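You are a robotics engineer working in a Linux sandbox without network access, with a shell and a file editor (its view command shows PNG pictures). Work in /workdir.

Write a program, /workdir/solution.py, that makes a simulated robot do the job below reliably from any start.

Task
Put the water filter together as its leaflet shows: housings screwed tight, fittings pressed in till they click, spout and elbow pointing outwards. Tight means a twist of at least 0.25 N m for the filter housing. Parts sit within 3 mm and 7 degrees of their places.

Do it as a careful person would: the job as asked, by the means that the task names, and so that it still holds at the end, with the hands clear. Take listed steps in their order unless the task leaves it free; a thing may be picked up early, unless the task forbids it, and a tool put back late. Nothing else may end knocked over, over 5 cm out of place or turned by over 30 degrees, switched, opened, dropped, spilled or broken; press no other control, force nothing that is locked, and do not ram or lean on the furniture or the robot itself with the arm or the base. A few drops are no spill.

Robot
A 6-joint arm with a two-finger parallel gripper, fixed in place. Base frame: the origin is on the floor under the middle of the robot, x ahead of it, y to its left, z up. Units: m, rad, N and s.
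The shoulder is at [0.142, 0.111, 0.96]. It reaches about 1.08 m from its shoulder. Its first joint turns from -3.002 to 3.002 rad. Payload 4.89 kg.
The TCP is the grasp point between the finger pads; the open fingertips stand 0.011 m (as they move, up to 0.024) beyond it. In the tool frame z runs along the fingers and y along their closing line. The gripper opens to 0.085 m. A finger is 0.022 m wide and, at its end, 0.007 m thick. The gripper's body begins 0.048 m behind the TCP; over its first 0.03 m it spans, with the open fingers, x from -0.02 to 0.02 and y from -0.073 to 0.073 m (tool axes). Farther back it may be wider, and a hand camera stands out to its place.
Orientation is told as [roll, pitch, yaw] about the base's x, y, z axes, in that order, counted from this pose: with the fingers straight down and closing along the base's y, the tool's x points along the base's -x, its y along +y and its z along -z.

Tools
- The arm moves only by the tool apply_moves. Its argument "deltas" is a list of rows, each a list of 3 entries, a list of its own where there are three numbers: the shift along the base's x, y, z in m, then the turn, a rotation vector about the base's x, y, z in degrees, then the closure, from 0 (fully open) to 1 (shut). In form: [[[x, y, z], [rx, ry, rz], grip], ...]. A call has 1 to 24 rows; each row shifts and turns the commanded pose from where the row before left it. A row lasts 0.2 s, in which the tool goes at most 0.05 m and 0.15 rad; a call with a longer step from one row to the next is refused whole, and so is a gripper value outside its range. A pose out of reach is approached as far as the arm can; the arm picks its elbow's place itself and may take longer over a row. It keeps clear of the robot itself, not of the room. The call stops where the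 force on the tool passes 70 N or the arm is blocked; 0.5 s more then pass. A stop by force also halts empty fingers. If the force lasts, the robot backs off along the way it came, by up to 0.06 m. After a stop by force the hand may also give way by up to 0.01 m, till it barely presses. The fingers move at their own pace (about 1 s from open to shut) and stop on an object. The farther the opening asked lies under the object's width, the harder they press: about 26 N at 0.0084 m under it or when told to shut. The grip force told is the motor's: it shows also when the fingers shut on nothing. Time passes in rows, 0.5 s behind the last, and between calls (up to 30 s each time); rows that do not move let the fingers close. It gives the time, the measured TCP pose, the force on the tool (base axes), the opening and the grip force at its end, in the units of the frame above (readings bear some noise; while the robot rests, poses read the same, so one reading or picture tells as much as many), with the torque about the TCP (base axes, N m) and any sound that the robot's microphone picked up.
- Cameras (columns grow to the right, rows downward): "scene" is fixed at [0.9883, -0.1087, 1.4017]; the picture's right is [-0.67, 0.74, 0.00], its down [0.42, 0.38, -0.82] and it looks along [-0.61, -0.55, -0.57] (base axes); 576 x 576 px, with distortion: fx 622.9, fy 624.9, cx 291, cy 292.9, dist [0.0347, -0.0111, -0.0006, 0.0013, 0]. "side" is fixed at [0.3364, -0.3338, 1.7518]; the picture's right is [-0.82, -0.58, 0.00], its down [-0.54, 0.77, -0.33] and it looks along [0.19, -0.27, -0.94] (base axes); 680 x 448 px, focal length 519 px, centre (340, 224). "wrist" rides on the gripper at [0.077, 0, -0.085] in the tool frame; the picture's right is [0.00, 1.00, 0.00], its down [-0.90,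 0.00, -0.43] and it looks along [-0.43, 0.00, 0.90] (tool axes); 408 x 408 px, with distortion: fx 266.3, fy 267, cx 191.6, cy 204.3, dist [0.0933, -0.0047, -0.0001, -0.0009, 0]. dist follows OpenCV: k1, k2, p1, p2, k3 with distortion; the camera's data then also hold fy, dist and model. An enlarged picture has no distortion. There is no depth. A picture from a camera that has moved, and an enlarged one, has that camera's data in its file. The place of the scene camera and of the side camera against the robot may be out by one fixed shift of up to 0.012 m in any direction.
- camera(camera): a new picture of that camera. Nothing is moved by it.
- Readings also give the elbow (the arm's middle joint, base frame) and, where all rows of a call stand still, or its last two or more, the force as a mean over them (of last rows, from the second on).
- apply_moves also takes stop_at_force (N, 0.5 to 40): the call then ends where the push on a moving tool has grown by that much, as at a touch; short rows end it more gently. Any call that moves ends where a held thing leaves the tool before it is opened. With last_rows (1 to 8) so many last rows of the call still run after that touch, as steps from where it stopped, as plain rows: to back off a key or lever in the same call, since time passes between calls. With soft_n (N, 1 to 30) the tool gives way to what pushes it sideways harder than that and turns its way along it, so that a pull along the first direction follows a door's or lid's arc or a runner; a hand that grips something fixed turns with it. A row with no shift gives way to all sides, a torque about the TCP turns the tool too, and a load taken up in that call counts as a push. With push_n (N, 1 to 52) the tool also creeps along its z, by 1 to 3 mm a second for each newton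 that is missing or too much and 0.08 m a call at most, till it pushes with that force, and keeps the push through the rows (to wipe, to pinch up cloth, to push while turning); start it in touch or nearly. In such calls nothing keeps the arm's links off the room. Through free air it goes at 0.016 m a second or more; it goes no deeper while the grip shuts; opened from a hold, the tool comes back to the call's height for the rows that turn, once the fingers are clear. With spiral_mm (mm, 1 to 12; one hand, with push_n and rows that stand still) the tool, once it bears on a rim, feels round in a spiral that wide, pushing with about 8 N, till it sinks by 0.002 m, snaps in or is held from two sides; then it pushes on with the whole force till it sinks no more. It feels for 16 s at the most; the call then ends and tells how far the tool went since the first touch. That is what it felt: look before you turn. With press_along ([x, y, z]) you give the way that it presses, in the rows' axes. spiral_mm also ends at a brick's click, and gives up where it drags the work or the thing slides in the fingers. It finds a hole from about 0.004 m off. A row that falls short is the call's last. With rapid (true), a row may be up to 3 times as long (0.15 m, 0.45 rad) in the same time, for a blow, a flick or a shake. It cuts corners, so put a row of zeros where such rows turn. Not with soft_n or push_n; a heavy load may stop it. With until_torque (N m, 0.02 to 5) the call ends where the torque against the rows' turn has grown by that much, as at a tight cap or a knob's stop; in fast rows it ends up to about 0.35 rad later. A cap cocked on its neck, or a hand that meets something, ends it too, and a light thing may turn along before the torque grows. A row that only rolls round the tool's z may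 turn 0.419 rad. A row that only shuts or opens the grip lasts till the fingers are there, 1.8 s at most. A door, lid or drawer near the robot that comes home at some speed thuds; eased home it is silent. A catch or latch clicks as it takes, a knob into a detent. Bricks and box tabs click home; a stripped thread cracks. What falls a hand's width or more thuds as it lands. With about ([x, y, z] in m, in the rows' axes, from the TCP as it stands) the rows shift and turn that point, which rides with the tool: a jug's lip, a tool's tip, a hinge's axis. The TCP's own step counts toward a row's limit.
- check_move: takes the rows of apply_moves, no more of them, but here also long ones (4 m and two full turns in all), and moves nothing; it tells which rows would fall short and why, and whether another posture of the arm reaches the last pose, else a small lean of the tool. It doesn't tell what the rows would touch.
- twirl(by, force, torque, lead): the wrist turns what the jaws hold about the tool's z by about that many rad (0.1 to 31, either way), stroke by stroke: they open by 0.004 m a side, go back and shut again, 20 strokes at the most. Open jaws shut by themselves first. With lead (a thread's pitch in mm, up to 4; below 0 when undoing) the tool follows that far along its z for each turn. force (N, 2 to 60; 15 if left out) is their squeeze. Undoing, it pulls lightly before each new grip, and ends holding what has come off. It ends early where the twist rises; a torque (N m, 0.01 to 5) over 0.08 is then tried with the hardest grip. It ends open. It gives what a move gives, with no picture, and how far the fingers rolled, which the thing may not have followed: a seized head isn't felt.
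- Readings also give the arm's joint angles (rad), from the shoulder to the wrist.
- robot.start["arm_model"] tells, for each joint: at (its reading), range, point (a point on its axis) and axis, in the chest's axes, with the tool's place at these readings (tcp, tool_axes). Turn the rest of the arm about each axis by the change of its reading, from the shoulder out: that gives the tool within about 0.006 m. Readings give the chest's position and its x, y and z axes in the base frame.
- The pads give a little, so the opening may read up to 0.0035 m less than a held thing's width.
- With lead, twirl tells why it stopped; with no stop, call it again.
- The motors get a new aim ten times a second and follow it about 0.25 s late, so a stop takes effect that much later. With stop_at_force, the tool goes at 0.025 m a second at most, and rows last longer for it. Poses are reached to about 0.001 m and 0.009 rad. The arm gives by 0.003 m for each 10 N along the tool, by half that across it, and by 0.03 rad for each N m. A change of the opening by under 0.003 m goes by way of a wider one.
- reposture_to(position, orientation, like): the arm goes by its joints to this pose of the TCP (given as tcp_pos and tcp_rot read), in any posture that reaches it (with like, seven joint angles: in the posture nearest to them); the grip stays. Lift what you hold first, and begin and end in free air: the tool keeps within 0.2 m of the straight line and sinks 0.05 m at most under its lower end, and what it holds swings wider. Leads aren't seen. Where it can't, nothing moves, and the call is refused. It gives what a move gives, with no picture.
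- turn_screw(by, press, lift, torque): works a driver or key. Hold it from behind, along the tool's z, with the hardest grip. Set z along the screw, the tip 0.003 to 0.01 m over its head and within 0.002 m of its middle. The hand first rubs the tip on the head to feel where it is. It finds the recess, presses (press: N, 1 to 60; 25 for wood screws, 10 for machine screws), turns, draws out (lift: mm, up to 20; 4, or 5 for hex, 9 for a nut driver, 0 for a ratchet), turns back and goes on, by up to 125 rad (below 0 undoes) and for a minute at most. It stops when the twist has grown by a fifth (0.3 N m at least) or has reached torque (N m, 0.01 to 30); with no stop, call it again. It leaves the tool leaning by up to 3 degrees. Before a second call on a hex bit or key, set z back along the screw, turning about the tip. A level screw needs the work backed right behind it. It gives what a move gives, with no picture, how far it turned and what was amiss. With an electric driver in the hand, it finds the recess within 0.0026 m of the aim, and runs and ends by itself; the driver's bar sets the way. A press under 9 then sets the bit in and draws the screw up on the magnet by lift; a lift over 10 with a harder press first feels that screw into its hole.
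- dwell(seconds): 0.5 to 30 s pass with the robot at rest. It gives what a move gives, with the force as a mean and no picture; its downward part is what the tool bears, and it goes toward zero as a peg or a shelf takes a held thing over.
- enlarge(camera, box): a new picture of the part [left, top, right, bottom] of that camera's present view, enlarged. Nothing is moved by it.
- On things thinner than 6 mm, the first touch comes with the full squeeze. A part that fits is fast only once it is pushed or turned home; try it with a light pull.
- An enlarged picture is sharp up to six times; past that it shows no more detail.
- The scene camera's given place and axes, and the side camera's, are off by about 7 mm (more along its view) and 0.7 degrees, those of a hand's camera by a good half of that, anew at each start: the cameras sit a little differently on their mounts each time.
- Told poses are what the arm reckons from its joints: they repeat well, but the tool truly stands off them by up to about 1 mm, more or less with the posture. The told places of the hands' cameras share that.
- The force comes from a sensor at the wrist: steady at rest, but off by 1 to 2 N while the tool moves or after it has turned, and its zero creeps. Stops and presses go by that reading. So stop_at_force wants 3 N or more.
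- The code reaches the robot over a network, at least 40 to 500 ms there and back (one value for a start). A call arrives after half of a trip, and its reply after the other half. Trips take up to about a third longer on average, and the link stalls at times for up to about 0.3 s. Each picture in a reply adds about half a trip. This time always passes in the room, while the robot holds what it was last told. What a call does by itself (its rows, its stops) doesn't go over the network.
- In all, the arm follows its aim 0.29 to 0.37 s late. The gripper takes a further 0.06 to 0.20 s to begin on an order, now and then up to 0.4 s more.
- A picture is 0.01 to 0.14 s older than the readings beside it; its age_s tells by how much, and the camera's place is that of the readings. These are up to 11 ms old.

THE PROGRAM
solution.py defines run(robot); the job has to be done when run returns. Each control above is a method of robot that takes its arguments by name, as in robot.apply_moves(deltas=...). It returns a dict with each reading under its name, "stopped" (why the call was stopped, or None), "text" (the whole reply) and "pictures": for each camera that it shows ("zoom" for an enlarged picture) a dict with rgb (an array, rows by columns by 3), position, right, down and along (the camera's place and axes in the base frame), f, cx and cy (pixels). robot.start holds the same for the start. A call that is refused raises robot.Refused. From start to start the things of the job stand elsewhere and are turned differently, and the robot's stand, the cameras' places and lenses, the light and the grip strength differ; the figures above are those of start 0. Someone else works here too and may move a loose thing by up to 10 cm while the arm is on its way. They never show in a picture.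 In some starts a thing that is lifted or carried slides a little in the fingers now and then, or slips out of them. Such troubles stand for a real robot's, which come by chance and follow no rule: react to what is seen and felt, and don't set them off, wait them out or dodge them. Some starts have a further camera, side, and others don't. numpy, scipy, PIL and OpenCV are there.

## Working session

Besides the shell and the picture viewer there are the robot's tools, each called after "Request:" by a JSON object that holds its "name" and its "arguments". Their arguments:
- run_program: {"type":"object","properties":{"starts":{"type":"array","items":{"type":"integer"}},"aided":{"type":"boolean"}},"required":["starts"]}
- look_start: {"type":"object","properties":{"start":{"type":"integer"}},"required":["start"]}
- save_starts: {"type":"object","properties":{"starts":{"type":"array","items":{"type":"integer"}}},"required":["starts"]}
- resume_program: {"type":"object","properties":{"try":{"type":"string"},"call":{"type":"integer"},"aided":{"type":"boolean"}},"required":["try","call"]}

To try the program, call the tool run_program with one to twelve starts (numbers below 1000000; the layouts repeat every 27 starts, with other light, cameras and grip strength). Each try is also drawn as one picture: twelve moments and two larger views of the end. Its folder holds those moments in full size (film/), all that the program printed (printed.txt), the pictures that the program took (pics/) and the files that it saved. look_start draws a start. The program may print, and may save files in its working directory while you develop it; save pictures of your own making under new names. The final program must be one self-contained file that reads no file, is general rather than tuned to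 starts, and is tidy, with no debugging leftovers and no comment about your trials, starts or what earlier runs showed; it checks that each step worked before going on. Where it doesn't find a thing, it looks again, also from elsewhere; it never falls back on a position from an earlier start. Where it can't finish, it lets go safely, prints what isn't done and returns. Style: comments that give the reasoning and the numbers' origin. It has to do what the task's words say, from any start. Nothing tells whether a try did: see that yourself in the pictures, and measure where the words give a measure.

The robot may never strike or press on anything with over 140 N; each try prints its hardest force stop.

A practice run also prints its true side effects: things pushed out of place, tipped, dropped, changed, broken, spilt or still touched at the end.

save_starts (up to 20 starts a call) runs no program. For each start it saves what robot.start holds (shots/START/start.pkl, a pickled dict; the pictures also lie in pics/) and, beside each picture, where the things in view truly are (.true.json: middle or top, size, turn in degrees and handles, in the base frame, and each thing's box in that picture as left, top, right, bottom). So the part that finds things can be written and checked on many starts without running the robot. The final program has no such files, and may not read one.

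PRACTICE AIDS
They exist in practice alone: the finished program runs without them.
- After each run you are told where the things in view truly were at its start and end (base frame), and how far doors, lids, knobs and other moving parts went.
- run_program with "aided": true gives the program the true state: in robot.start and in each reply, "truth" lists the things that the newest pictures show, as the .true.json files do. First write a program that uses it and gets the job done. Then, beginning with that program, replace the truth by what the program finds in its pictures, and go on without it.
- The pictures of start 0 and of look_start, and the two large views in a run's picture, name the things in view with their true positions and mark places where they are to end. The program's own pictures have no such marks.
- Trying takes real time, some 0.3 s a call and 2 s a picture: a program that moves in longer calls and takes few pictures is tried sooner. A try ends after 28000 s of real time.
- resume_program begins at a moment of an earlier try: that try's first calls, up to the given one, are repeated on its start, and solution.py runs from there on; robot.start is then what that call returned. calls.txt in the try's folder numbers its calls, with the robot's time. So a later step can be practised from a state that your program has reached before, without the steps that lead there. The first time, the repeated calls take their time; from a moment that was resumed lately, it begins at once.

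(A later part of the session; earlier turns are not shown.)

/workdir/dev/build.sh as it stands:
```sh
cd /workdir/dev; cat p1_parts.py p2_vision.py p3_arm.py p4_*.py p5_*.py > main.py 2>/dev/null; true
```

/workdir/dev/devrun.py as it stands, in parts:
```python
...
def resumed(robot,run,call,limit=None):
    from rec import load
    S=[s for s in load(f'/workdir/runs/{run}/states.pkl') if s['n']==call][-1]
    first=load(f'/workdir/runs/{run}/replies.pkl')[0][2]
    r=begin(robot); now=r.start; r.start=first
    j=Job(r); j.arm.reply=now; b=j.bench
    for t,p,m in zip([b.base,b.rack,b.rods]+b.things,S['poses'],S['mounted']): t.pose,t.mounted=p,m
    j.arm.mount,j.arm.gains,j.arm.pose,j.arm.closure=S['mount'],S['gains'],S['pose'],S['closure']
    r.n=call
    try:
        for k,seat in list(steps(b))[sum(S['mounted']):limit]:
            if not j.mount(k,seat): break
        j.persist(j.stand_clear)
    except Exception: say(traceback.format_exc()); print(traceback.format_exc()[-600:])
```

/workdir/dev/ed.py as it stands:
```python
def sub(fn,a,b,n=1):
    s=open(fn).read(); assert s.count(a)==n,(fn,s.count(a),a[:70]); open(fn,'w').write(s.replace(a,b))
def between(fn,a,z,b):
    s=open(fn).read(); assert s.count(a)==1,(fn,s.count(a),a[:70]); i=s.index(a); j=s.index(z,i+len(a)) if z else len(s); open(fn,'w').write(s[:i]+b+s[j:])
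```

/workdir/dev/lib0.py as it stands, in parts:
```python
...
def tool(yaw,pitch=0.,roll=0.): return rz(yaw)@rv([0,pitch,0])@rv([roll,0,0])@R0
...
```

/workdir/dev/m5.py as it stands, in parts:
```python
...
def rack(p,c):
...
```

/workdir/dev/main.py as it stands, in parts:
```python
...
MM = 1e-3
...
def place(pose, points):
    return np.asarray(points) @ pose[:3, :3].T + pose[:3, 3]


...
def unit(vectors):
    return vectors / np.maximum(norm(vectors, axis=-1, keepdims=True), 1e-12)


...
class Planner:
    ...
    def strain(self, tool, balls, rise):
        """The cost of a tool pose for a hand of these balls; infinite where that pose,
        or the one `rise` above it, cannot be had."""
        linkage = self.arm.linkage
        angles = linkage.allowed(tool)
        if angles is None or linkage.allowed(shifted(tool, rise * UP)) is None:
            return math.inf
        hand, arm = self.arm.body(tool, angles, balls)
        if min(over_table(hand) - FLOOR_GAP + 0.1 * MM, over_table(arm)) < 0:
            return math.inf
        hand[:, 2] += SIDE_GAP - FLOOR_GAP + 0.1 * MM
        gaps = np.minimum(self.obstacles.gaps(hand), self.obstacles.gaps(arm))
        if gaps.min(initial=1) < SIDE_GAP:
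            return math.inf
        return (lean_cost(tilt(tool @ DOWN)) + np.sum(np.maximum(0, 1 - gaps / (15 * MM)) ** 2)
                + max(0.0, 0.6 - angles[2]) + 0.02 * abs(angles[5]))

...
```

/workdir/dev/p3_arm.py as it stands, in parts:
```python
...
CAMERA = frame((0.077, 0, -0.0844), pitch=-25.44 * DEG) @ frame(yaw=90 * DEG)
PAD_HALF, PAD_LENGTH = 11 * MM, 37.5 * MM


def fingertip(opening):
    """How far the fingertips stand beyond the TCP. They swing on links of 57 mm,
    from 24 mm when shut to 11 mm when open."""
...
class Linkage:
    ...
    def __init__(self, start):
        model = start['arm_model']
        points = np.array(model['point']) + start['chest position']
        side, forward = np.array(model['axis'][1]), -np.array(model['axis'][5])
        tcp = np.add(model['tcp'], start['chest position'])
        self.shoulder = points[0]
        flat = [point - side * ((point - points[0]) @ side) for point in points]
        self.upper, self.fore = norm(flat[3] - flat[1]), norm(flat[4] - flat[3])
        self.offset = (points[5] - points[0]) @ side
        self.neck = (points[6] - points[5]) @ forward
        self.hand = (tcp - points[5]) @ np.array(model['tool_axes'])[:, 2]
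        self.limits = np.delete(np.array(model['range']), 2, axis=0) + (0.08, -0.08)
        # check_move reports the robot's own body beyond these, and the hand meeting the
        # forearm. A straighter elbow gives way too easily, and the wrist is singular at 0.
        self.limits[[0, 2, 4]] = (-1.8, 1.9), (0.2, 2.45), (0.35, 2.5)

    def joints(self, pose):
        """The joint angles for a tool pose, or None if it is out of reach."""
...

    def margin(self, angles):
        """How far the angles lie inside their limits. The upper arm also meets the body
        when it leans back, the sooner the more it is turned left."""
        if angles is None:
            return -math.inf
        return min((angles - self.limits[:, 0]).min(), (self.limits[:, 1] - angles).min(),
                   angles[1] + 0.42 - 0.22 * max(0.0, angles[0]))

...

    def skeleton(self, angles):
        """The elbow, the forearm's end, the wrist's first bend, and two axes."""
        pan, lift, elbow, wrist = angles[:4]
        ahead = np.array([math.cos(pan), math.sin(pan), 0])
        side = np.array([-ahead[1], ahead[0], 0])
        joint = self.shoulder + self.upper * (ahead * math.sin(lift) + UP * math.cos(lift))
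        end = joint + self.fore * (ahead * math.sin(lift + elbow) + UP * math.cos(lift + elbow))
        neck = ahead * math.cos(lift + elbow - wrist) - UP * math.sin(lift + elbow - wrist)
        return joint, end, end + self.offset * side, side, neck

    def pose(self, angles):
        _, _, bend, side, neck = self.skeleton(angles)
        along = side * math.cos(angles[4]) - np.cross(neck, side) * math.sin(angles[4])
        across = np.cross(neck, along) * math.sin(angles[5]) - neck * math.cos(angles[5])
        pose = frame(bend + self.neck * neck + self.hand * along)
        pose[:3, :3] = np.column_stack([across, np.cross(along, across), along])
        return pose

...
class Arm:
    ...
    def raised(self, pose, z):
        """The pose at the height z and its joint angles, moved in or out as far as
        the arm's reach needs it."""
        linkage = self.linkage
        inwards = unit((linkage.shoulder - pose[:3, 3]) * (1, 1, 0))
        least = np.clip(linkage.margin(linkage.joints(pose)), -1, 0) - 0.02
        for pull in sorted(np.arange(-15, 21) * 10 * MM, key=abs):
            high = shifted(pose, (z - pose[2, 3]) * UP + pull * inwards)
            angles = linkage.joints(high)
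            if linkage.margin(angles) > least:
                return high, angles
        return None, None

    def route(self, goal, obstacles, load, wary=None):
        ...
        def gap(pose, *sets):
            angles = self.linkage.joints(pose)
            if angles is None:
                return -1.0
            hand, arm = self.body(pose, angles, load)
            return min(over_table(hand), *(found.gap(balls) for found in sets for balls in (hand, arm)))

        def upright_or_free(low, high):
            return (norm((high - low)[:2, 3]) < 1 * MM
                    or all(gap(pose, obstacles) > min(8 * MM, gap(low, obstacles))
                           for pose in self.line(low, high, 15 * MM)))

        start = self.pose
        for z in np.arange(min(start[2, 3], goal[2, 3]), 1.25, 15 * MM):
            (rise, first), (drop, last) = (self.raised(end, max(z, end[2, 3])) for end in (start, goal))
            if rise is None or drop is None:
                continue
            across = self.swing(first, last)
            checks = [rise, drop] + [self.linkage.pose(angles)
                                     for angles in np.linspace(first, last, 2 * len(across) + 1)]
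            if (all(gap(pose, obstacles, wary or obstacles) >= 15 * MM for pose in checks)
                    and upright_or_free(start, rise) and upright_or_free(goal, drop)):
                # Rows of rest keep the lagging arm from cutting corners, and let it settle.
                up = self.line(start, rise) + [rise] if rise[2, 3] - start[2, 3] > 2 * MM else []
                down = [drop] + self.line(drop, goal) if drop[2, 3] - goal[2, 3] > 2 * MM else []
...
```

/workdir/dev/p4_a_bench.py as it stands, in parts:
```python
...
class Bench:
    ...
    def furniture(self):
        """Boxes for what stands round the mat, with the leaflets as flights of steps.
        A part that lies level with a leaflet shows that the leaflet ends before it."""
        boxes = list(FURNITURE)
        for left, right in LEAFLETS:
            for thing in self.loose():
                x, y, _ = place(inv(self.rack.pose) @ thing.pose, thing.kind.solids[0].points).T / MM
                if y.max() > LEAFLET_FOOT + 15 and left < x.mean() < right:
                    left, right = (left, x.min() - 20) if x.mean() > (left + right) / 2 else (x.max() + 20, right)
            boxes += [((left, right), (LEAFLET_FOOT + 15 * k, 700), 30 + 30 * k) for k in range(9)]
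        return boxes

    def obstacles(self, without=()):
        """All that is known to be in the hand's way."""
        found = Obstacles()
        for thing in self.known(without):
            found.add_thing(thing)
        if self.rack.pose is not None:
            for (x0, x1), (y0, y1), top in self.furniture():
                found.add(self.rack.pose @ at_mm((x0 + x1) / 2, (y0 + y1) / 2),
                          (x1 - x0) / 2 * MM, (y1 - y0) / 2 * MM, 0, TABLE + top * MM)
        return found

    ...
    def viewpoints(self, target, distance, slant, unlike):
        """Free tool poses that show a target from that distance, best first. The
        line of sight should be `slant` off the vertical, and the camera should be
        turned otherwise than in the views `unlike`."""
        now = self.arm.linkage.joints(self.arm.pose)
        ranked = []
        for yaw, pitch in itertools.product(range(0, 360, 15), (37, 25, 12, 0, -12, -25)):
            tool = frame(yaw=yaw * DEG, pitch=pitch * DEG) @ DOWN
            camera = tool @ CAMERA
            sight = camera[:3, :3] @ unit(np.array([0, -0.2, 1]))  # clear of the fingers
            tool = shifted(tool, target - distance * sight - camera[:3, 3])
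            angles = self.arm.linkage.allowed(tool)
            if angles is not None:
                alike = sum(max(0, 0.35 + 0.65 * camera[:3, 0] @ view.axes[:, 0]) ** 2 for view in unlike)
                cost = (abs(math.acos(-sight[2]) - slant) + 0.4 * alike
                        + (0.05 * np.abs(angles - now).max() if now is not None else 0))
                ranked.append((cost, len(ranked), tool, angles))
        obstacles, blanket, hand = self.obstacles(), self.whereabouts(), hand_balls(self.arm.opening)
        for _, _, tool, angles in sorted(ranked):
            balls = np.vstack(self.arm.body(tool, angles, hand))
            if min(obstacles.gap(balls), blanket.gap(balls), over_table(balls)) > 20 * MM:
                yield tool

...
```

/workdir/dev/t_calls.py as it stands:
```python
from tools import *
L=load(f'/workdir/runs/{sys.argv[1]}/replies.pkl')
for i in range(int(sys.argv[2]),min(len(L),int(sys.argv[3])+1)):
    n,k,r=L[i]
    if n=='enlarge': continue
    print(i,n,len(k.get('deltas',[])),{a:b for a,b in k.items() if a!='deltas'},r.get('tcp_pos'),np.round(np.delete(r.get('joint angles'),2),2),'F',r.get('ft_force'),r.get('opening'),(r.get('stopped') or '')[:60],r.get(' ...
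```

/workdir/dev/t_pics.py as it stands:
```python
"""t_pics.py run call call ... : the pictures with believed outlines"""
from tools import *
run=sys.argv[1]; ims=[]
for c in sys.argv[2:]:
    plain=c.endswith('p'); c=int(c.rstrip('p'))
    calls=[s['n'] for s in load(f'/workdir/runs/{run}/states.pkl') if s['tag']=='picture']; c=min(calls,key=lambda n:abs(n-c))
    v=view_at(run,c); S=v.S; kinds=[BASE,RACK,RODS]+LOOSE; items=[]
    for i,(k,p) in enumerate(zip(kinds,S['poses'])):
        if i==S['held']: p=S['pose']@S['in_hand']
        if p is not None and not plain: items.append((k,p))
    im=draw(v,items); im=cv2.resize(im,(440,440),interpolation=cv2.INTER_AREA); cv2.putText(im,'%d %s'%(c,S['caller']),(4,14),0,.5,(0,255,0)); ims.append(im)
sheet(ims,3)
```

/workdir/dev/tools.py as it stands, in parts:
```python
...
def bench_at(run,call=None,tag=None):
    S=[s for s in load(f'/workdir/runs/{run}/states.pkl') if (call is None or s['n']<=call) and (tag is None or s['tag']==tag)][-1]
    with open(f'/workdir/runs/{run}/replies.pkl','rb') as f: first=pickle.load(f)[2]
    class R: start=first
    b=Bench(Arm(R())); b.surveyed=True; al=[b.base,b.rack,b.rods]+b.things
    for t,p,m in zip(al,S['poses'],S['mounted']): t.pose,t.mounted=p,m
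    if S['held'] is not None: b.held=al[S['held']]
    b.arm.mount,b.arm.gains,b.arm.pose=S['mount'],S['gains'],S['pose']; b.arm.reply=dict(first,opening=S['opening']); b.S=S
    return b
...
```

```bash
cd /workdir/dev; python - <<'E'
from ed import *
f='p3_arm.py'
between(f,"    def margin(self, angles):","    def skeleton",'''    def margin(self, pose, angles):
        """How far a posture lies inside its limits. The upper arm also meets the body when
        it leans back, the sooner the more it is turned left; and the wrist and the hand,
        as balls of 0.09 m, have to keep off the lamps, which reach upwards from `lamp`."""
        if angles is None:
            return -math.inf
        margins = [(angles - self.limits[:, 0]).min(), (self.limits[:, 1] - angles).min(),
                   angles[1] + 0.42 - 0.22 * max(0.0, angles[0])]
        if self.lamp is not None:
            for back in (0.085, self.hand):
                x, y, z = pose[:3, 3] - back * pose[:3, 2] - self.lamp
                margins.append(math.hypot(x, y, min(z, 0)) - LAMP_RADIUS - 0.09)
        return min(margins)

    def allowed(self, pose, least=0.0):
        """As joints(), but None also where the margin is under `least`."""
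        angles = self.joints(pose)
        return angles if self.margin(pose, angles) >= least else None

''')
sub(f,'''(0.2, 2.45), (0.35, 2.5)
''','''(0.2, 2.45), (0.35, 2.5)
        self.lamp = None
''')
sub(f,'''PAD_HALF, PAD_LENGTH = 11 * MM, 37.5 * MM
''','''PAD_HALF, PAD_LENGTH = 11 * MM, 37.5 * MM
# Two lamps hang on the wall over the leaflet. To the touch each is a ball of 0.175 m,
# to which 0.035 m are added because their place is reckoned from the rack's.
LAMP_AT, LAMP_RADIUS = (-0.21, 0.555, 0.56), 0.21
''')
sub(f,"np.clip(linkage.margin(linkage.joints(pose)), -1, 0) - 0.02","np.clip(linkage.margin(pose, linkage.joints(pose)), -1, 0) - 0.01")
sub(f,'''            angles = linkage.joints(high)
            if linkage.margin(angles) > least:
''','''            angles = linkage.allowed(high, least)
            if angles is not None:
''')
sub(f,'''            angles = self.linkage.joints(pose)
            if angles is None:
                return -1.0
''','''            angles = self.linkage.allowed(pose, least)
            if angles is None:
                return -1.0
''')
sub(f,'''        start = self.pose
        for z in''','''        start = self.pose
        # The ends may lie a little outside the limits; the way between them no farther.
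        margins = [self.linkage.margin(end, self.linkage.joints(end)) for end in (start, goal)]
        least = np.clip(min(margins), -1, 0) - 0.02
        for z in''')
f='p4_a_bench.py'
sub(f,'''            if self.rack.pose is not None:
                return views
''','''            if self.rack.pose is not None:
                self.arm.linkage.lamp = place(self.rack.pose, LAMP_AT)
                return views
''')
sub(f,'''        turned otherwise than in the views `unlike`."""
        now = self.arm.linkage.joints(self.arm.pose)
''','''        turned otherwise than in the views `unlike`. Until it is known where the wall
        and its lamps are, the hand stays on the near side of the target."""
        linkage = self.arm.linkage
        now, away = linkage.joints(self.arm.pose), unit((target - linkage.shoulder) * (1, 1, 0))
''')
sub(f,'''            angles = self.arm.linkage.allowed(tool)
            if angles is not None:
''','''            angles = linkage.allowed(tool)
            if angles is not None and (linkage.lamp is not None or (tool[:3, 3] - target) @ away < 30 * MM):
''')
sub('devrun.py',"    r.n=call\n","    r.n=call; j.arm.linkage.lamp=place(b.rack.pose,LAMP_AT)\n")
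sub('tools.py',"    if S['held'] is not None","    b.arm.linkage.lamp=place(b.rack.pose,LAMP_AT)\n    if S['held'] is not None")
sub('t_plan.py',"    return b\n","    b.arm.linkage.lamp=place(b.rack.pose,LAMP_AT)\n    return b\n")
E
sh build.sh; python t_calls.py 016_start3 94 100; python t_pics.py 016_start3 93 97 98 97p 125 126
```

```text
94 apply_moves 4 {} [0.3479, -0.7236, 0.7851] [-1.29  1.25  0.45  1.24  1.81 -0.44] F [0.0, 0.0, -0.7] 0.0357  
95 apply_moves 24 {} [0.4295, -0.4278, 0.9806] [-1.13  0.28  2.42  3.74  1.5  -0.04] F [-2.3, 0.6, 2.1] 0.0357  
96 apply_moves 8 {} [0.4296, -0.4279, 0.8189] [-1.13  0.84  2.38  4.26  1.51 -0.04] F [-2.1, 0.7, 2.3] 0.0357  
99 apply_moves 6 {'stop_at_force': 6} [0.4293, -0.4281, 0.8119] [-1.14  0.86  2.38  4.28  1.48 -0.06] F [0.1, -0.4, -0.1] 0.0357  
100 apply_moves 24 {} [0.3326, -0.6875, 0.9836] [-1.3   1.07  0.31  0.89  1.8  -0.46] F [2.2, -0.6, -3.2] 0.0357  
```

View /workdir/m.png

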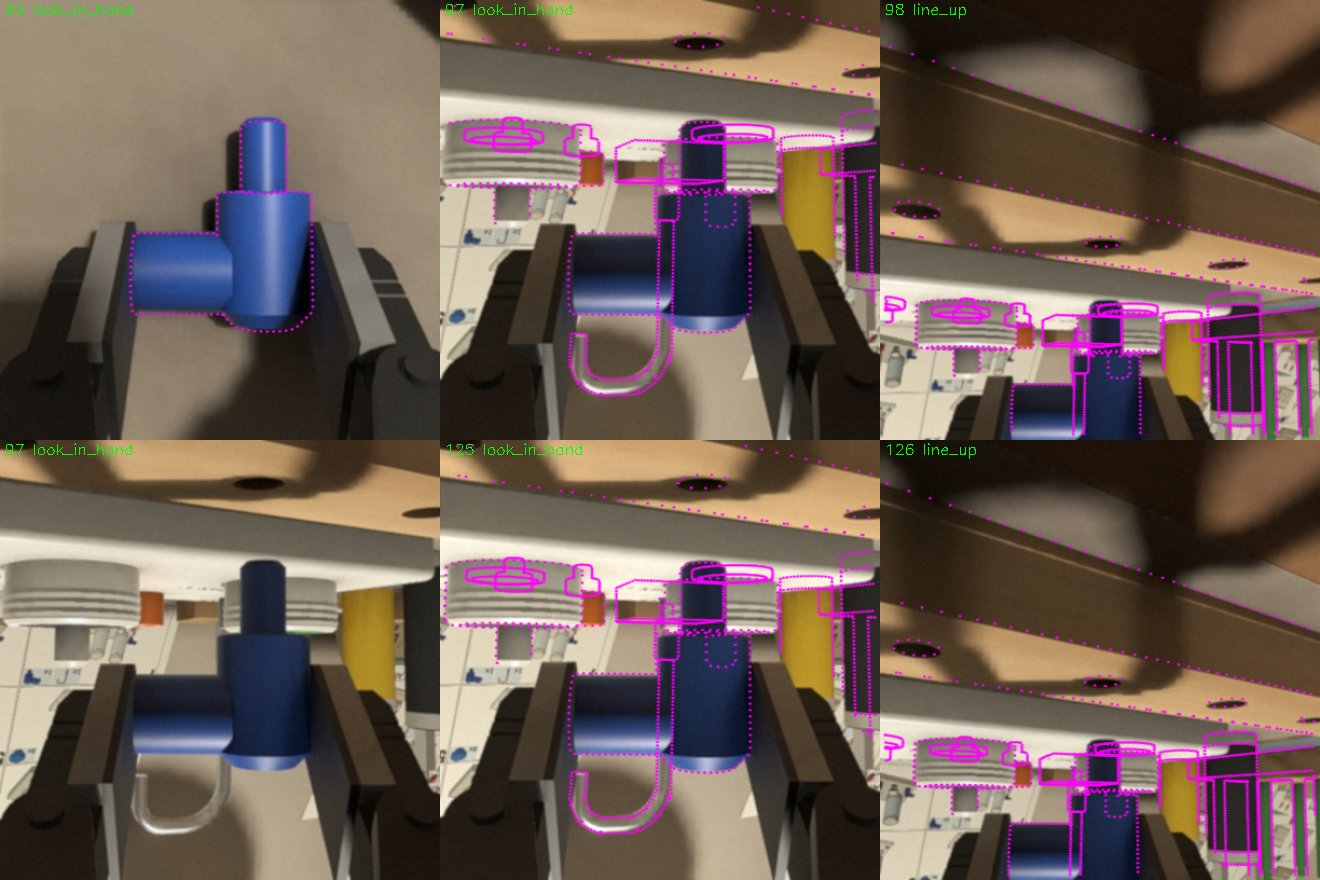

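```bash
cd /workdir/dev; ls -la; wc -l p*.py main.py; cat build.sh; cat devrun.py
```

```text
total 444
drwxr-xr-x 3 agent agent   4096 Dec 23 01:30 .
drwxr-xr-x 8 agent agent   4096 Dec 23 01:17 ..
drwxr-xr-x 2 agent agent   4096 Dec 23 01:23 __pycache__
-rw-r--r-- 1 agent agent    100 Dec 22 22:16 build.sh
-rw-r--r-- 1 agent agent    200 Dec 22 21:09 cal0.npy
-rw-r--r-- 1 agent agent   4658 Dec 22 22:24 cal010.pkl
-rw-r--r-- 1 agent agent   6257 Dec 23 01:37 devrun.py
-rw-r--r-- 1 agent agent    303 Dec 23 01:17 ed.py
-rw-r--r-- 1 agent agent   5898 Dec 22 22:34 fitshape.py
-rw-r--r-- 1 agent agent    171 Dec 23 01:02 lg.sh
-rw-r--r-- 1 agent agent   5297 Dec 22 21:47 lib0.py
-rw-r--r-- 1 agent agent   1128 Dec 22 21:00 m1.py
-rw-r--r-- 1 agent agent   1575 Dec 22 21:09 m2.py
-rw-r--r-- 1 agent agent   2483 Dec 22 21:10 m3.py
-rw-r--r-- 1 agent agent    439 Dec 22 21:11 m4.py
-rw-r--r-- 1 agent agent   1867 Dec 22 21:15 m5.py
-rw-r--r-- 1 agent agent 116239 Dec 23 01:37 main.py
-rw-r--r-- 1 agent agent   2395 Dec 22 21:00 meas.py
-rw-r--r-- 1 agent agent  13677 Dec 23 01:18 p1_parts.py
-rw-r--r-- 1 agent agent  26490 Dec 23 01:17 p2_vision.py
-rw-r--r-- 1 agent agent  19142 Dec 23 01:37 p3_arm.py
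-rw-r--r-- 1 agent agent  20854 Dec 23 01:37 p4_a_bench.py
-rw-r--r-- 1 agent agent  16181 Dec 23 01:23 p4_b_plan.py
-rw-r--r-- 1 agent agent  12278 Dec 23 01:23 p4_c_hand.py
-rw-r--r-- 1 agent agent   7617 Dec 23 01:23 p5_job.py
-rw-r--r-- 1 agent agent    802 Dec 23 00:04 rec.py
-rw-r--r-- 1 agent agent   3482 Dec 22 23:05 scene0.pkl
-rw-r--r-- 1 agent agent   3482 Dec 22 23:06 scene1.pkl
-rw-r--r-- 1 agent agent   3323 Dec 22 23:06 scene10.pkl
-rw-r--r-- 1 agent agent   3482 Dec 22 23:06 scene11.pkl
-rw-r--r-- 1 agent agent   3482 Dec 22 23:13 scene14.pkl
-rw-r--r-- 1 agent agent   3482 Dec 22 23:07 scene15.pkl
-rw-r--r-- 1 agent agent   3482 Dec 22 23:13 scene2.pkl
-rw-r--r-- 1 agent agent   3323 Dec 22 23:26 scene3.pkl
-rw-r--r-- 1 agent agent   3482 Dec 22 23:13 scene5.pkl
-rw-r--r-- 1 agent agent   3482 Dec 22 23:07 scene6.pkl
-rw-r--r-- 1 agent agent   3482 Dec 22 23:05 scene8.pkl
-rw-r--r-- 1 agent agent   3482 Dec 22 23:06 scene9.pkl
-rw-r--r-- 1 agent agent    665 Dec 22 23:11 t_cal.py
-rw-r--r-- 1 agent agent    413 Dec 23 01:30 t_calls.py
-rw-r--r-- 1 agent agent   1307 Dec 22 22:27 t_cand.py
-rw-r--r-- 1 agent agent    818 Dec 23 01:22 t_map.py
-rw-r--r-- 1 agent agent    716 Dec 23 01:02 t_pics.py
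-rw-r--r-- 1 agent agent   1863 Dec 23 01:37 t_plan.py
-rw-r--r-- 1 agent agent   1135 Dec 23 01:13 t_probe.py
-rw-r--r-- 1 agent agent    879 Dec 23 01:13 t_probe2.py
-rw-r--r-- 1 agent agent    457 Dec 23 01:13 t_probe3.py
-rw-r--r-- 1 agent agent   2040 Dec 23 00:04 t_search.py
-rw-r--r-- 1 agent agent   1018 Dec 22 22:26 t_seeds.py
-rw-r--r-- 1 agent agent    441 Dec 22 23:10 t_show.py
-rw-r--r-- 1 agent agent    649 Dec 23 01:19 t_study.py
-rw-r--r-- 1 agent agent    863 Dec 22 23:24 t_top.py
-rw-r--r-- 1 agent agent   1279 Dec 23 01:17 t_watch.py
-rw-r--r-- 1 agent agent   1864 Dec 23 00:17 t_why.py
-rw-r--r-- 1 agent agent   3767 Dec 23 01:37 tools.py
   300 p1_parts.py
   509 p2_vision.py
   381 p3_arm.py
   390 p4_a_bench.py
   309 p4_b_plan.py
   235 p4_c_hand.py
   175 p5_job.py
  2299 main.py
  4598 total
cd /workdir/dev; cat p1_parts.py p2_vision.py p3_arm.py p4_*.py p5_*.py > main.py 2>/dev/null; true
"""dev only: runs main with logging against the truth, and state snapshots."""
import sys,time,pickle,os,traceback; sys.path.insert(0,'/workdir/dev')
import main; from main import *
from rec import Recorder
NAMES={'seal':'housing seal','bung':'cartridge bung','housing':'filter housing'}
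class Ctx: job=None; truth=None; r=None; log=None; t0=0
def say(*a):
    Ctx.log.write('%4d %4.0f '%(Ctx.r.n,Ctx.r.time)+' '.join(str(x) for x in a)+'\n'); Ctx.log.flush()
def f(v,k=1e3): return '['+' '.join('%.1f'%(x*k) for x in np.ravel(v))+']'
def vs(kind,pose):
    T=[t for t in (Ctx.r.truth or []) if t['name']==NAMES.get(kind.name,kind.name)]
    if not T or pose is None: return ''
    c=place(pose,kind.centre); t=min(T,key=lambda t:norm(c-t['centre']))
    return 'err'+f(c-t['centre'])+' tilt %.0f/%.0f'%(tilt(pose)/DEG,t['tilt'])
def state():
    j=Ctx.job; b=j.bench; h=j.handler; al=[b.base,b.rack,b.rods]+b.things
    return dict(n=Ctx.r.n,poses=[t.pose for t in al],mounted=[t.mounted for t in al],held=al.index(b.held) if b.held else None,in_hand=h.in_hand,first_fit=h.first_fit,
        middle=h.move.hold.middle if h.move else None,mount=j.arm.mount,gains=j.arm.gains,pose=j.arm.pose,closure=j.arm.closure,opening=j.arm.opening)
def snap(tag,**k):
    with open('states.pkl','ab') as o: pickle.dump(dict(state(),tag=tag,**k),o)
def wrap_(cls,name,after=None,before=None):
    fn=getattr(cls,name)
    def w(s,*a,**k):
        b=before(s,*a,**k) if before else None
        try: r=fn(s,*a,**k)
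        except Trouble as e:
            if not hasattr(e,'seen'): e.seen=1; say('TROUBLE in',name,e); snap('trouble')
            raise
        if after: after(s,r,b,*a,**k)
        return r
    setattr(cls,name,w)
scores=[]
def install():
    m0=main.match; e0=main.edge_match
    def match_(*a,**k):
        r=m0(*a,**k); scores.append(r); return r
    def edge_(*a,**k):
        r=e0(*a,**k)
        if sys._getframe(1).f_code.co_name!='match': scores.append(r)
        return r
    main.match=match_; main.edge_match=edge_
    best=lambda:'best %.2f'%max([s for s,_ in scores],default=0)
    clear=lambda *a,**k:scores.clear()
    wrap_(Arm,'picture',lambda s,r,b,*a,**k:snap('picture',caller=sys._getframe(2).f_code.co_name))
    wrap_(Bench,'explore',lambda s,r,b:[say('mount',f(s.arm.mount[:3,3]))]+[say('INIT',t.kind.name,'LOST' if t.pose is None else f(t.centre)+vs(t.kind,t.pose)) for t in [s.base]+s.things])
    wrap_(Bench,'search',lambda s,r,b,*a,**k:say('search; lost:',[t.kind.name for t in s.lost()]))
    wrap_(Bench,'check',lambda s,r,b,*a:r and say('check lost',[t.kind.name for t in r]))
    wrap_(Bench,'study',lambda s,r,b,t:say('study',t.kind.name,r is not None,best(),'moved'+f(place(r,t.kind.centre)-b)+vs(t.kind,r) if r is not None else f(b)),lambda s,t:(clear(),t.centre)[1])
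    wrap_(Bench,'follow_base',lambda s,r,b:say('  base',best(),f((s.base.pose-b)[:2,3]),'%.1f'%(turn_between(b,s.base.pose)[2]/DEG),vs(BASE,s.base.pose)),lambda s:(clear(),s.base.pose)[1])
    def pre_take(s,t,m):
        say('take',t.kind.name,'cost %.1f'%m.cost,'%d,%d,%d,%.0f'%(*m.hold.family[:3],m.hold.family[3]*1e3),'lean %.0f,%.0f'%tuple(tilt(e.pose@m.hold.tool@DOWN)/DEG for e in (m.source,m.target)),'play',m.source.play,'->',m.seat and (m.seat.fixture.kind.name,f(m.seat.offset[:3,3]))); clear()
    wrap_(Handler,'take',lambda s,r,b,t,m:say('  hover',f((t.pose-m.source.pose)[:2,3]),'open %.1f/%.1f'%(s.arm.reply['opening']*1e3,m.hold.grip.width*1e3),'settle',f(place(s.arm.pose@s.in_hand,t.kind.centre)-t.centre),f(turn_between(t.pose,s.arm.pose@s.in_hand),1/DEG),'score %.2f'%scores[-1][0],vs(t.kind,s.arm.pose@s.in_hand)),pre_take)
    wrap_(Handler,'watch',lambda s,r,b:say('  watch',best(),'slid',f(place(s.arm.pose@s.in_hand,s.kind.centre)-place(s.arm.pose@b,s.kind.centre)),f(turn_between(s.arm.pose@b,s.arm.pose@s.in_hand),1/DEG),'open %.1f'%(s.arm.reply['opening']*1e3),vs(s.kind,s.arm.pose@s.in_hand)),lambda s:(clear(),s.in_hand)[1])
    wrap_(Handler,'sight',lambda s,r,b,*a:say('  sight',f(r[:2])))
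    wrap_(Handler,'press',lambda s,r,b,home,force:say('  press',force,'left',f((s.arm.pose-home)[:3,3]),'F',f(s.arm.reply['ft_force'],1),repr(s.arm.heard.split()[-3:])))
    wrap_(Handler,'screw')
    wrap_(Arm,'take',lambda s,r,b,reply:'strokes' in reply and say('  twirl',reply.get('fingers rolled'),reply['strokes'],r,'z %.1f'%(reply['tcp_pos'][2]*1e3-b*1e3),reply.get('heard','')),lambda s,reply:s.pose[2,3])
    for n in ('bring','set_in','line_up','let_go','give_back'): wrap_(Handler,n)
    t0=main.refine
    wrap_(Job,'inspect',lambda s,r,b,t,seat:say('  inspect ok',best(),vs(t.kind,t.pose)),clear)
    wrap_(Job,'advance'); wrap_(Handler,'drag',lambda s,r,b,t,tool,shift:say('  dragged',t.kind.name,f(shift),f(t.centre-b)),lambda s,t,*a:t.centre)
    wrap_(Job,'mount',lambda s,r,b,k,seat:(say('MOUNT',k.name,r,'real %.0f'%(time.time()-Ctx.t0)),snap('mounted')),lambda s,k,seat:snap('begin'))
    i0=Job.__init__
    def init(s,robot): i0(s,robot); Ctx.job=s
    Job.__init__=init
def begin(robot):
    Ctx.r=Recorder(robot); Ctx.log=open('log.txt','w'); Ctx.t0=time.time(); install(); return Ctx.r
def full(robot,limit=None):
    r=begin(robot)
    if limit:
        s0=main.steps; main.steps=lambda b:list(s0(b))[limit if isinstance(limit,slice) else slice(limit)]
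    try: main.run(r)
    except Exception: say(traceback.format_exc()); print(traceback.format_exc()[-600:])
    print('sim %.0f real %.0f'%(r.time,time.time()-Ctx.t0))
def resumed(robot,run,call,limit=None):
    from rec import load
    S=[s for s in load(f'/workdir/runs/{run}/states.pkl') if s['n']==call][-1]
    first=load(f'/workdir/runs/{run}/replies.pkl')[0][2]
    r=begin(robot); now=r.start; r.start=first
    j=Job(r); j.arm.reply=now; b=j.bench
    for t,p,m in zip([b.base,b.rack,b.rods]+b.things,S['poses'],S['mounted']): t.pose,t.mounted=p,m
    j.arm.mount,j.arm.gains,j.arm.pose,j.arm.closure=S['mount'],S['gains'],S['pose'],S['closure']
    r.n=call; j.arm.linkage.lamp=place(b.rack.pose,LAMP_AT)
    try:
        for k,seat in list(steps(b))[sum(S['mounted']):limit]:
            if not j.mount(k,seat): break
        j.persist(j.stand_clear)
    except Exception: say(traceback.format_exc()); print(traceback.format_exc()[-600:])
```

```bash
cd /workdir/dev; cat p1_parts.py
```

```text
"""Assemble the water filter in the order of its leaflet.

The hand camera finds every part by fitting the part's outline to edges in the
pictures, after calibrating itself on the filter base. Each part is then taken
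with a grasp that is checked for reach and clearance, looked at in the fingers,
and set into its seat by feel. Parts that lie on their side or are in the way
are first stood up somewhere else; a part that gets lost is searched for again.

Poses are 4 x 4 matrices in metres. The parts' shapes are given in millimetres,
as measured from calibrated close-ups; a part's origin is the middle of its foot
and its z axis points up when it is mounted.
"""
import itertools
import math
from collections import Counter, namedtuple
from functools import cached_property, lru_cache

import cv2
import numpy as np
from numpy.linalg import inv, norm
from scipy.spatial import ConvexHull
from scipy.spatial.transform import Rotation

MM = 1e-3
DEG = math.pi / 180
UP = np.array([0.0, 0.0, 1.0])
TABLE = 0.74  # height of the bench top


class Trouble(Exception):
    """A step did not go as planned; the message says what was seen or felt."""


# --------------------------------------------------------------------------
# Geometry
# --------------------------------------------------------------------------

def frame(position=(0, 0, 0), yaw=0.0, pitch=0.0):
    """The pose at a position, pitched about y and then turned about z."""
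    cy, sy, cp, sp = math.cos(yaw), math.sin(yaw), math.cos(pitch), math.sin(pitch)
    return np.array([[cy * cp, -sy, cy * sp, position[0]],
                     [sy * cp, cy, sy * sp, position[1]],
                     [-sp, 0, cp, position[2]],
                     [0, 0, 0, 1.0]])


def twist(shift=(0, 0, 0), turn=(0, 0, 0), about=(0, 0, 0)):
    """The motion that turns by a rotation vector about a point, then shifts."""
    motion = np.eye(4)
    motion[:3, :3] = Rotation.from_rotvec(turn).as_matrix()
    motion[:3, 3] = np.add(shift, about) - motion[:3, :3] @ about
    return motion


def shifted(pose, shift):
    moved = pose.copy()
    moved[:3, 3] += shift
    return moved


def place(pose, points):
    return np.asarray(points) @ pose[:3, :3].T + pose[:3, 3]


def turn_between(first, second):
    return Rotation.from_matrix(second[:3, :3] @ first[:3, :3].T).as_rotvec()


def heading(vector):
    return math.atan2(vector[1], vector[0])


def tilt(pose):
    return math.acos(np.clip(pose[2, 2], -1, 1))


def wrap(angle):
    return (angle + math.pi) % (2 * math.pi) - math.pi


def unit(vectors):
    return vectors / np.maximum(norm(vectors, axis=-1, keepdims=True), 1e-12)


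def circle(radius, z, x=0.0, y=0.0, count=32):
    """Points on a level circle that is given in millimetres."""
    angle = np.arange(count) * 2 * math.pi / count
    return MM * np.column_stack([x + radius * np.cos(angle), y + radius * np.sin(angle),
                                 np.full(count, float(z))])


def lattice(xs, ys, zs):
    return MM * np.array(list(itertools.product(xs, ys, zs)), float)


# --------------------------------------------------------------------------
# Shapes
# --------------------------------------------------------------------------

class Solid:
    """A convex piece of a thing. `skin` holds points that show its paint."""

    def __init__(self, points, paint=None, skin=(), axis=None, bore=0.0):
        self.points, self.paint, self.axis, self.bore = points, paint, axis, bore
        self.skin = np.reshape(skin, (-1, 3))
        self.planes = np.unique(ConvexHull(points).equations.round(6), axis=0)
        self.centre = points.mean(axis=0)
        self.radius = norm(points - self.centre, axis=1).max()


def lathe(profile, paint, at=np.eye(4), ends=(0.7, 0.7), bore=0.0):
    """A turned solid from (radius, z) pairs. Its end faces show the paint at
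    the fractions `ends` of their radius, or not at all where that is 0."""
    skin = [circle((r0 + r1) / 2, z0 + (z1 - z0) * part, count=8)
            for (r0, z0), (r1, z1) in zip(profile, profile[1:]) if z1 - z0 > 4
            for part in (0.3, 0.7)]
    skin += [circle(r * part, z, count=8)
             for (r, z), part in zip((profile[0], profile[-1]), ends) if part]
    points = np.vstack([circle(r, z) for r, z in profile])
    return Solid(place(at, points), paint, place(at, np.reshape(skin, (-1, 3))),
                 at[:3, 2], bore * MM)


def pipe(corners, radius, paint):
    """A bent tube through (x, z) corners, as a chain of straight pieces."""
    pieces = []
    for (x0, z0), (x1, z1) in zip(corners, corners[1:]):
        at = frame((x0 * MM, 0, z0 * MM), pitch=math.atan2(x1 - x0, z1 - z0))
        length = math.hypot(x1 - x0, z1 - z0)
        pieces.append(lathe([(radius, 0), (radius, length)], paint, at, (0, 0)))
    return pieces


class Grip:
    """A stretch low..high of an axis of a part, where the pads can squeeze it.

    The axis is the z of the frame `axes`, and the fingers close along its y, turned
    by one of the `azimuths`. A grip off the line of the part's stem `bears` only a
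    light push (N). The pads have to cover at least `cover` of the stretch."""

    def __init__(self, width, low, high, azimuths=(0,), axes=np.eye(4), bears=math.inf, cover=3.2):
        self.width, self.low, self.high, self.cover = width * MM, low * MM, high * MM, cover * MM
        self.azimuths, self.axes, self.bears = azimuths, axes, bears


class Kind:
    """What one sort of thing looks like, how it can rest and how it is held.

    `marks` are loops that show as edges besides the outline, `dabs` are further
    (paint, points) pairs, `rests` are (pitch, roll) angles in degrees, `stem` is
    the length of the part's plug, and `clarity` is under 1 where glass or polish
    hides some of the outline."""

    def __init__(self, name, solids, marks=(), dabs=(), grips=(), rests=((0, 0),),
                 is_round=True, stem=0.0, clarity=1.0):
        self.name, self.solids, self.marks, self.grips = name, solids, marks, grips
        self.is_round, self.stem, self.clarity = is_round, stem * MM, clarity
        self.dabs = [(s.paint, s.skin) for s in solids if s.paint and len(s.skin)] + list(dabs)
        self.points = np.vstack([s.points for s in solids])
        self.centre = (self.points.min(axis=0) + self.points.max(axis=0)) / 2
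        self.radius = norm(self.points - self.centre, axis=1).max()
        self.height = self.points[:, 2].max()
        self.rests = [self.resting(*angles) for angles in rests]
        self.lying = [rest for rest in self.rests if abs(rest[2, 2]) < 0.7]

    def resting(self, pitch, roll):
        """The pose so turned, touching z = 0, with its middle over the origin."""
        pose = frame(pitch=pitch * DEG) @ twist(turn=(roll * DEG, 0, 0))
        middle = place(pose, self.centre)
        return shifted(pose, (-middle[0], -middle[1], -place(pose, self.points)[:, 2].min()))

    @cached_property
    def balls(self):
        """Points all over the thing, as balls of no radius, for clearance checks."""
        points = np.vstack([points for solid in self.solids
                            for points in (solid.points[::3], solid.skin, solid.points[-1:])])
        return np.column_stack([points, np.zeros(len(points))])


class Thing:
    """One part and where it is believed to be; `pose` is None while it is lost."""

    def __init__(self, kind, pose=None):
        self.kind, self.pose = kind, pose
        self.was_at, self.mounted = None, False

    @property
    def centre(self):
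        return place(self.pose, self.kind.centre)

    @property
    def heights(self):
        """The z of its lowest and its highest point."""
        z = place(self.pose, self.kind.points)[:, 2]
        return z.min(), z.max()


PLATE_TOP, NECK_TOP, SPIGOT_TOP, PORT_TOP = 28.0, 47.8, 62.0, 43.2
RACK_TOP, BLOCK_TOP, CARTRIDGE_TOP = 21.0, 30.0, 98.0
NECKS = {'yellow': (-88, 27), 'black': (0, 27), 'green': (88, 27)}
PORTS = {'blue': (-110, -40), 'black': (-55, -40), 'red': (0, -40),
         'orange': (55, -40), 'steel': (110, -40)}
WIDE_HOLES, NARROW_HOLES = (-156, -104, -52), (0, 52, 104, 156)  # x along the rack
HOUSING_FOOT, THREAD, PITCH = 35.0, 6.0, 3.0  # a tight housing's height, and its thread
STEM, BUNG_STEM = 14.2, 9.0  # all fittings plug in with the same stem
STANDING, ON_SIDE, ON_HEAD = (0, 0), (90, 0), (180, 0)
ON_FLANKS = [(0, 90), (0, -90)]


def at_mm(x, y, z=0.0, yaw=0.0):
    return frame((x * MM, y * MM, z * MM), yaw)


def stem(paint):
    return lathe([(3.7, 0), (4.6, 1), (4.6, STEM)], paint, ends=(0, 0))


def plank(half_x, half_y, top):
    return Solid(lattice((-half_x, half_x), (-half_y, half_y), (0, top)), 'wood',
                 lattice((-0.8 * half_x, half_x / 6, 0.8 * half_x), (-0.7 * half_y, 0.7 * half_y), (top,)))


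def top_edge(half_x, half_y, top):
    return lattice((-half_x, half_x), (-half_y, half_y), (top,))[[0, 1, 3, 2]]


def make_base():
    solids = [Solid(lattice((-135, 135), (-68, 68), (0, PLATE_TOP - 0.5)), 'white',
                    lattice((-125, -44, 44, 125), (0, 55), (PLATE_TOP,)))]
    marks, dabs = [], []
    for paint, (x, y) in NECKS.items():
        solids.append(lathe([(23.2, PLATE_TOP), (23.2, 46), (21.5, NECK_TOP - 0.3)],
                            None, at_mm(x, y)))
        solids.append(lathe([(6, NECK_TOP), (6, 60), (4, SPIGOT_TOP)], None, at_mm(x, y)))
        marks.append(circle(18.25, NECK_TOP - 0.3, x, y))
        dabs.append((paint, circle(13, NECK_TOP, x, y, 8)))
    for paint, (x, y) in PORTS.items():
        solids.append(lathe([(10.25, PLATE_TOP), (10.25, PORT_TOP)], paint, at_mm(x, y), (0, 0.8)))
    return Kind('filter base', solids, marks, dabs)


def make_cartridge(name, paint):
    body = lathe([(19, 0), (19, CARTRIDGE_TOP)], paint)
    marks = [circle(19, 9), circle(19, 89), circle(6.5, CARTRIDGE_TOP)]
    return Kind(name, [body], marks, grips=[Grip(38, 68, 96), Grip(38, 35, 63), Grip(38, 4, 32)],
                rests=[STANDING, ON_SIDE])


BASE = make_base()
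RACK = Kind('rack', [plank(175, 22, RACK_TOP)],
            [top_edge(175, 22, RACK_TOP)] + [circle(6.5, RACK_TOP, x) for x in WIDE_HOLES]
            + [circle(5.2, RACK_TOP, x) for x in NARROW_HOLES])
BLOCK = Kind('spout block', [plank(37.5, 30, BLOCK_TOP)], [top_edge(37.5, 30, BLOCK_TOP)],
             is_round=False)
# The next job's board of upright rods stands close beside the mat.
RODS = Kind('board of rods',
            [plank(55, 84, 22)] + [lathe([(6, 22), (6, top)], paint, at_mm(x, y), (0, 0))
                                   for x in (-30, 30) for y, top, paint in
                                   ((-60, 134, 'green'), (0, 134, 'green'), (60, 174, None))],
            [top_edge(55, 84, 22)], is_round=False)
CARTRIDGES = {'yellow': make_cartridge('sediment cartridge', 'yellow'),
              'black': make_cartridge('carbon cartridge', 'black'),
              'green': make_cartridge('mineral cartridge', 'green')}
SEAL = Kind('seal', [lathe([(27.3, 0), (27.3, 5.5)], 'red', ends=(0.93, 0.93), bore=23.4)],
            [circle(23.4, 5.5)], grips=[Grip(54.5, 0, 5.8)])
BUNG = Kind('bung', [lathe([(5.1, 0), (6, 1), (6, BUNG_STEM)], 'sky'),
                     lathe([(10, BUNG_STEM), (11, 10), (11, 18), (10, 19)], 'sky', ends=(0.8, 0.7))],
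            grips=[Grip(21.8, 10, 18)], rests=[STANDING, (62, 0), ON_HEAD], stem=BUNG_STEM)
HOUSING = Kind('housing', [lathe([(27.5, 0), (27.5, 12.5)], None),
                           lathe([(27.8, 12.5), (27.8, 121.3)], 'glass', ends=(0, 0)),
                           lathe([(28.6, 121.3), (28.6, 133.8), (25.5, 137)], 'steel', ends=(0, 0.7))],
               [circle(27.5, 12.5), circle(28.6, 121.3)],
               grips=[Grip(56.3, 116, 134), Grip(55.6, 64, 92), Grip(55.6, 26, 54)],
               rests=[STANDING, ON_SIDE], clarity=0.85)
METER = Kind('pressure meter',
             [stem(None), lathe([(8, STEM), (8, 20.5)], None),
              lathe([(12, 20.5), (16.5, 24.7), (16.5, 38), (14.7, 39)], 'black', ends=(0, 0))],
             [circle(14.7, 39)], [('white', circle(8, 39.1, count=8))],
             [Grip(33, 24.7, 38)], [STANDING, ON_SIDE, (62, 0), ON_HEAD], stem=STEM)
STOPPER = Kind('flush stopper',
               [stem('red'), lathe([(8, STEM), (9.3, 16.3), (9.3, 30.5), (8, 32)], 'red')],
               grips=[Grip(18.4, 16.3, 30.5)], rests=[STANDING, ON_SIDE, ON_HEAD], stem=STEM)
VALVE = Kind('valve',
             [stem('orange'), lathe([(11.8, STEM), (13.8, 16), (13.8, 31.7), (11.7, 34)], 'orange')],
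             grips=[Grip(27, 16, 31.7)], rests=[STANDING, ON_SIDE, ON_HEAD], stem=STEM)
# The elbow's arm and the spout's bow point along their +x.
ARM_AXIS = frame((0, 0, 30.3 * MM), pitch=90 * DEG)
ELBOW = Kind('inlet elbow',
             [stem('blue'), lathe([(9.45, STEM), (9.45, 37.4), (6.3, 40.6)], 'blue'),
              lathe([(8, 5), (8, 26)], 'blue', ARM_AXIS, (0, 0))],
             [place(ARM_AXIS, circle(6.6, 29))],
             grips=[Grip(19, 16, 37, (0, 180)), Grip(35.5, 24, 36.5, (90, 270), at_mm(8.3, 0))],
             rests=[STANDING, ON_HEAD] + ON_FLANKS, is_round=False, stem=STEM)
BOW = [(0, 47), (0, 156.5), (9.5, 172), (23, 180.5), (51, 180.5), (65, 174), (71.5, 160.5), (70.5, 139)]
BOW_AXIS = frame((0, 0, 180.5 * MM), pitch=90 * DEG)
SPOUT = Kind('spout', [stem(None), lathe([(10, STEM), (10, 45), (8, 47)], 'steel', ends=(0, 0))]
             + pipe(BOW, 6, 'steel'),
             grips=[Grip(12, 134, 158, (0, 20, 160, 180, 200, 340)),
                    Grip(12, 22, 46, (0, 20, 40, 140, 160, 180, 200, 220, 320, 340), BOW_AXIS, bears=6)],
             rests=[STANDING] + ON_FLANKS, is_round=False, stem=STEM, clarity=0.85)
```

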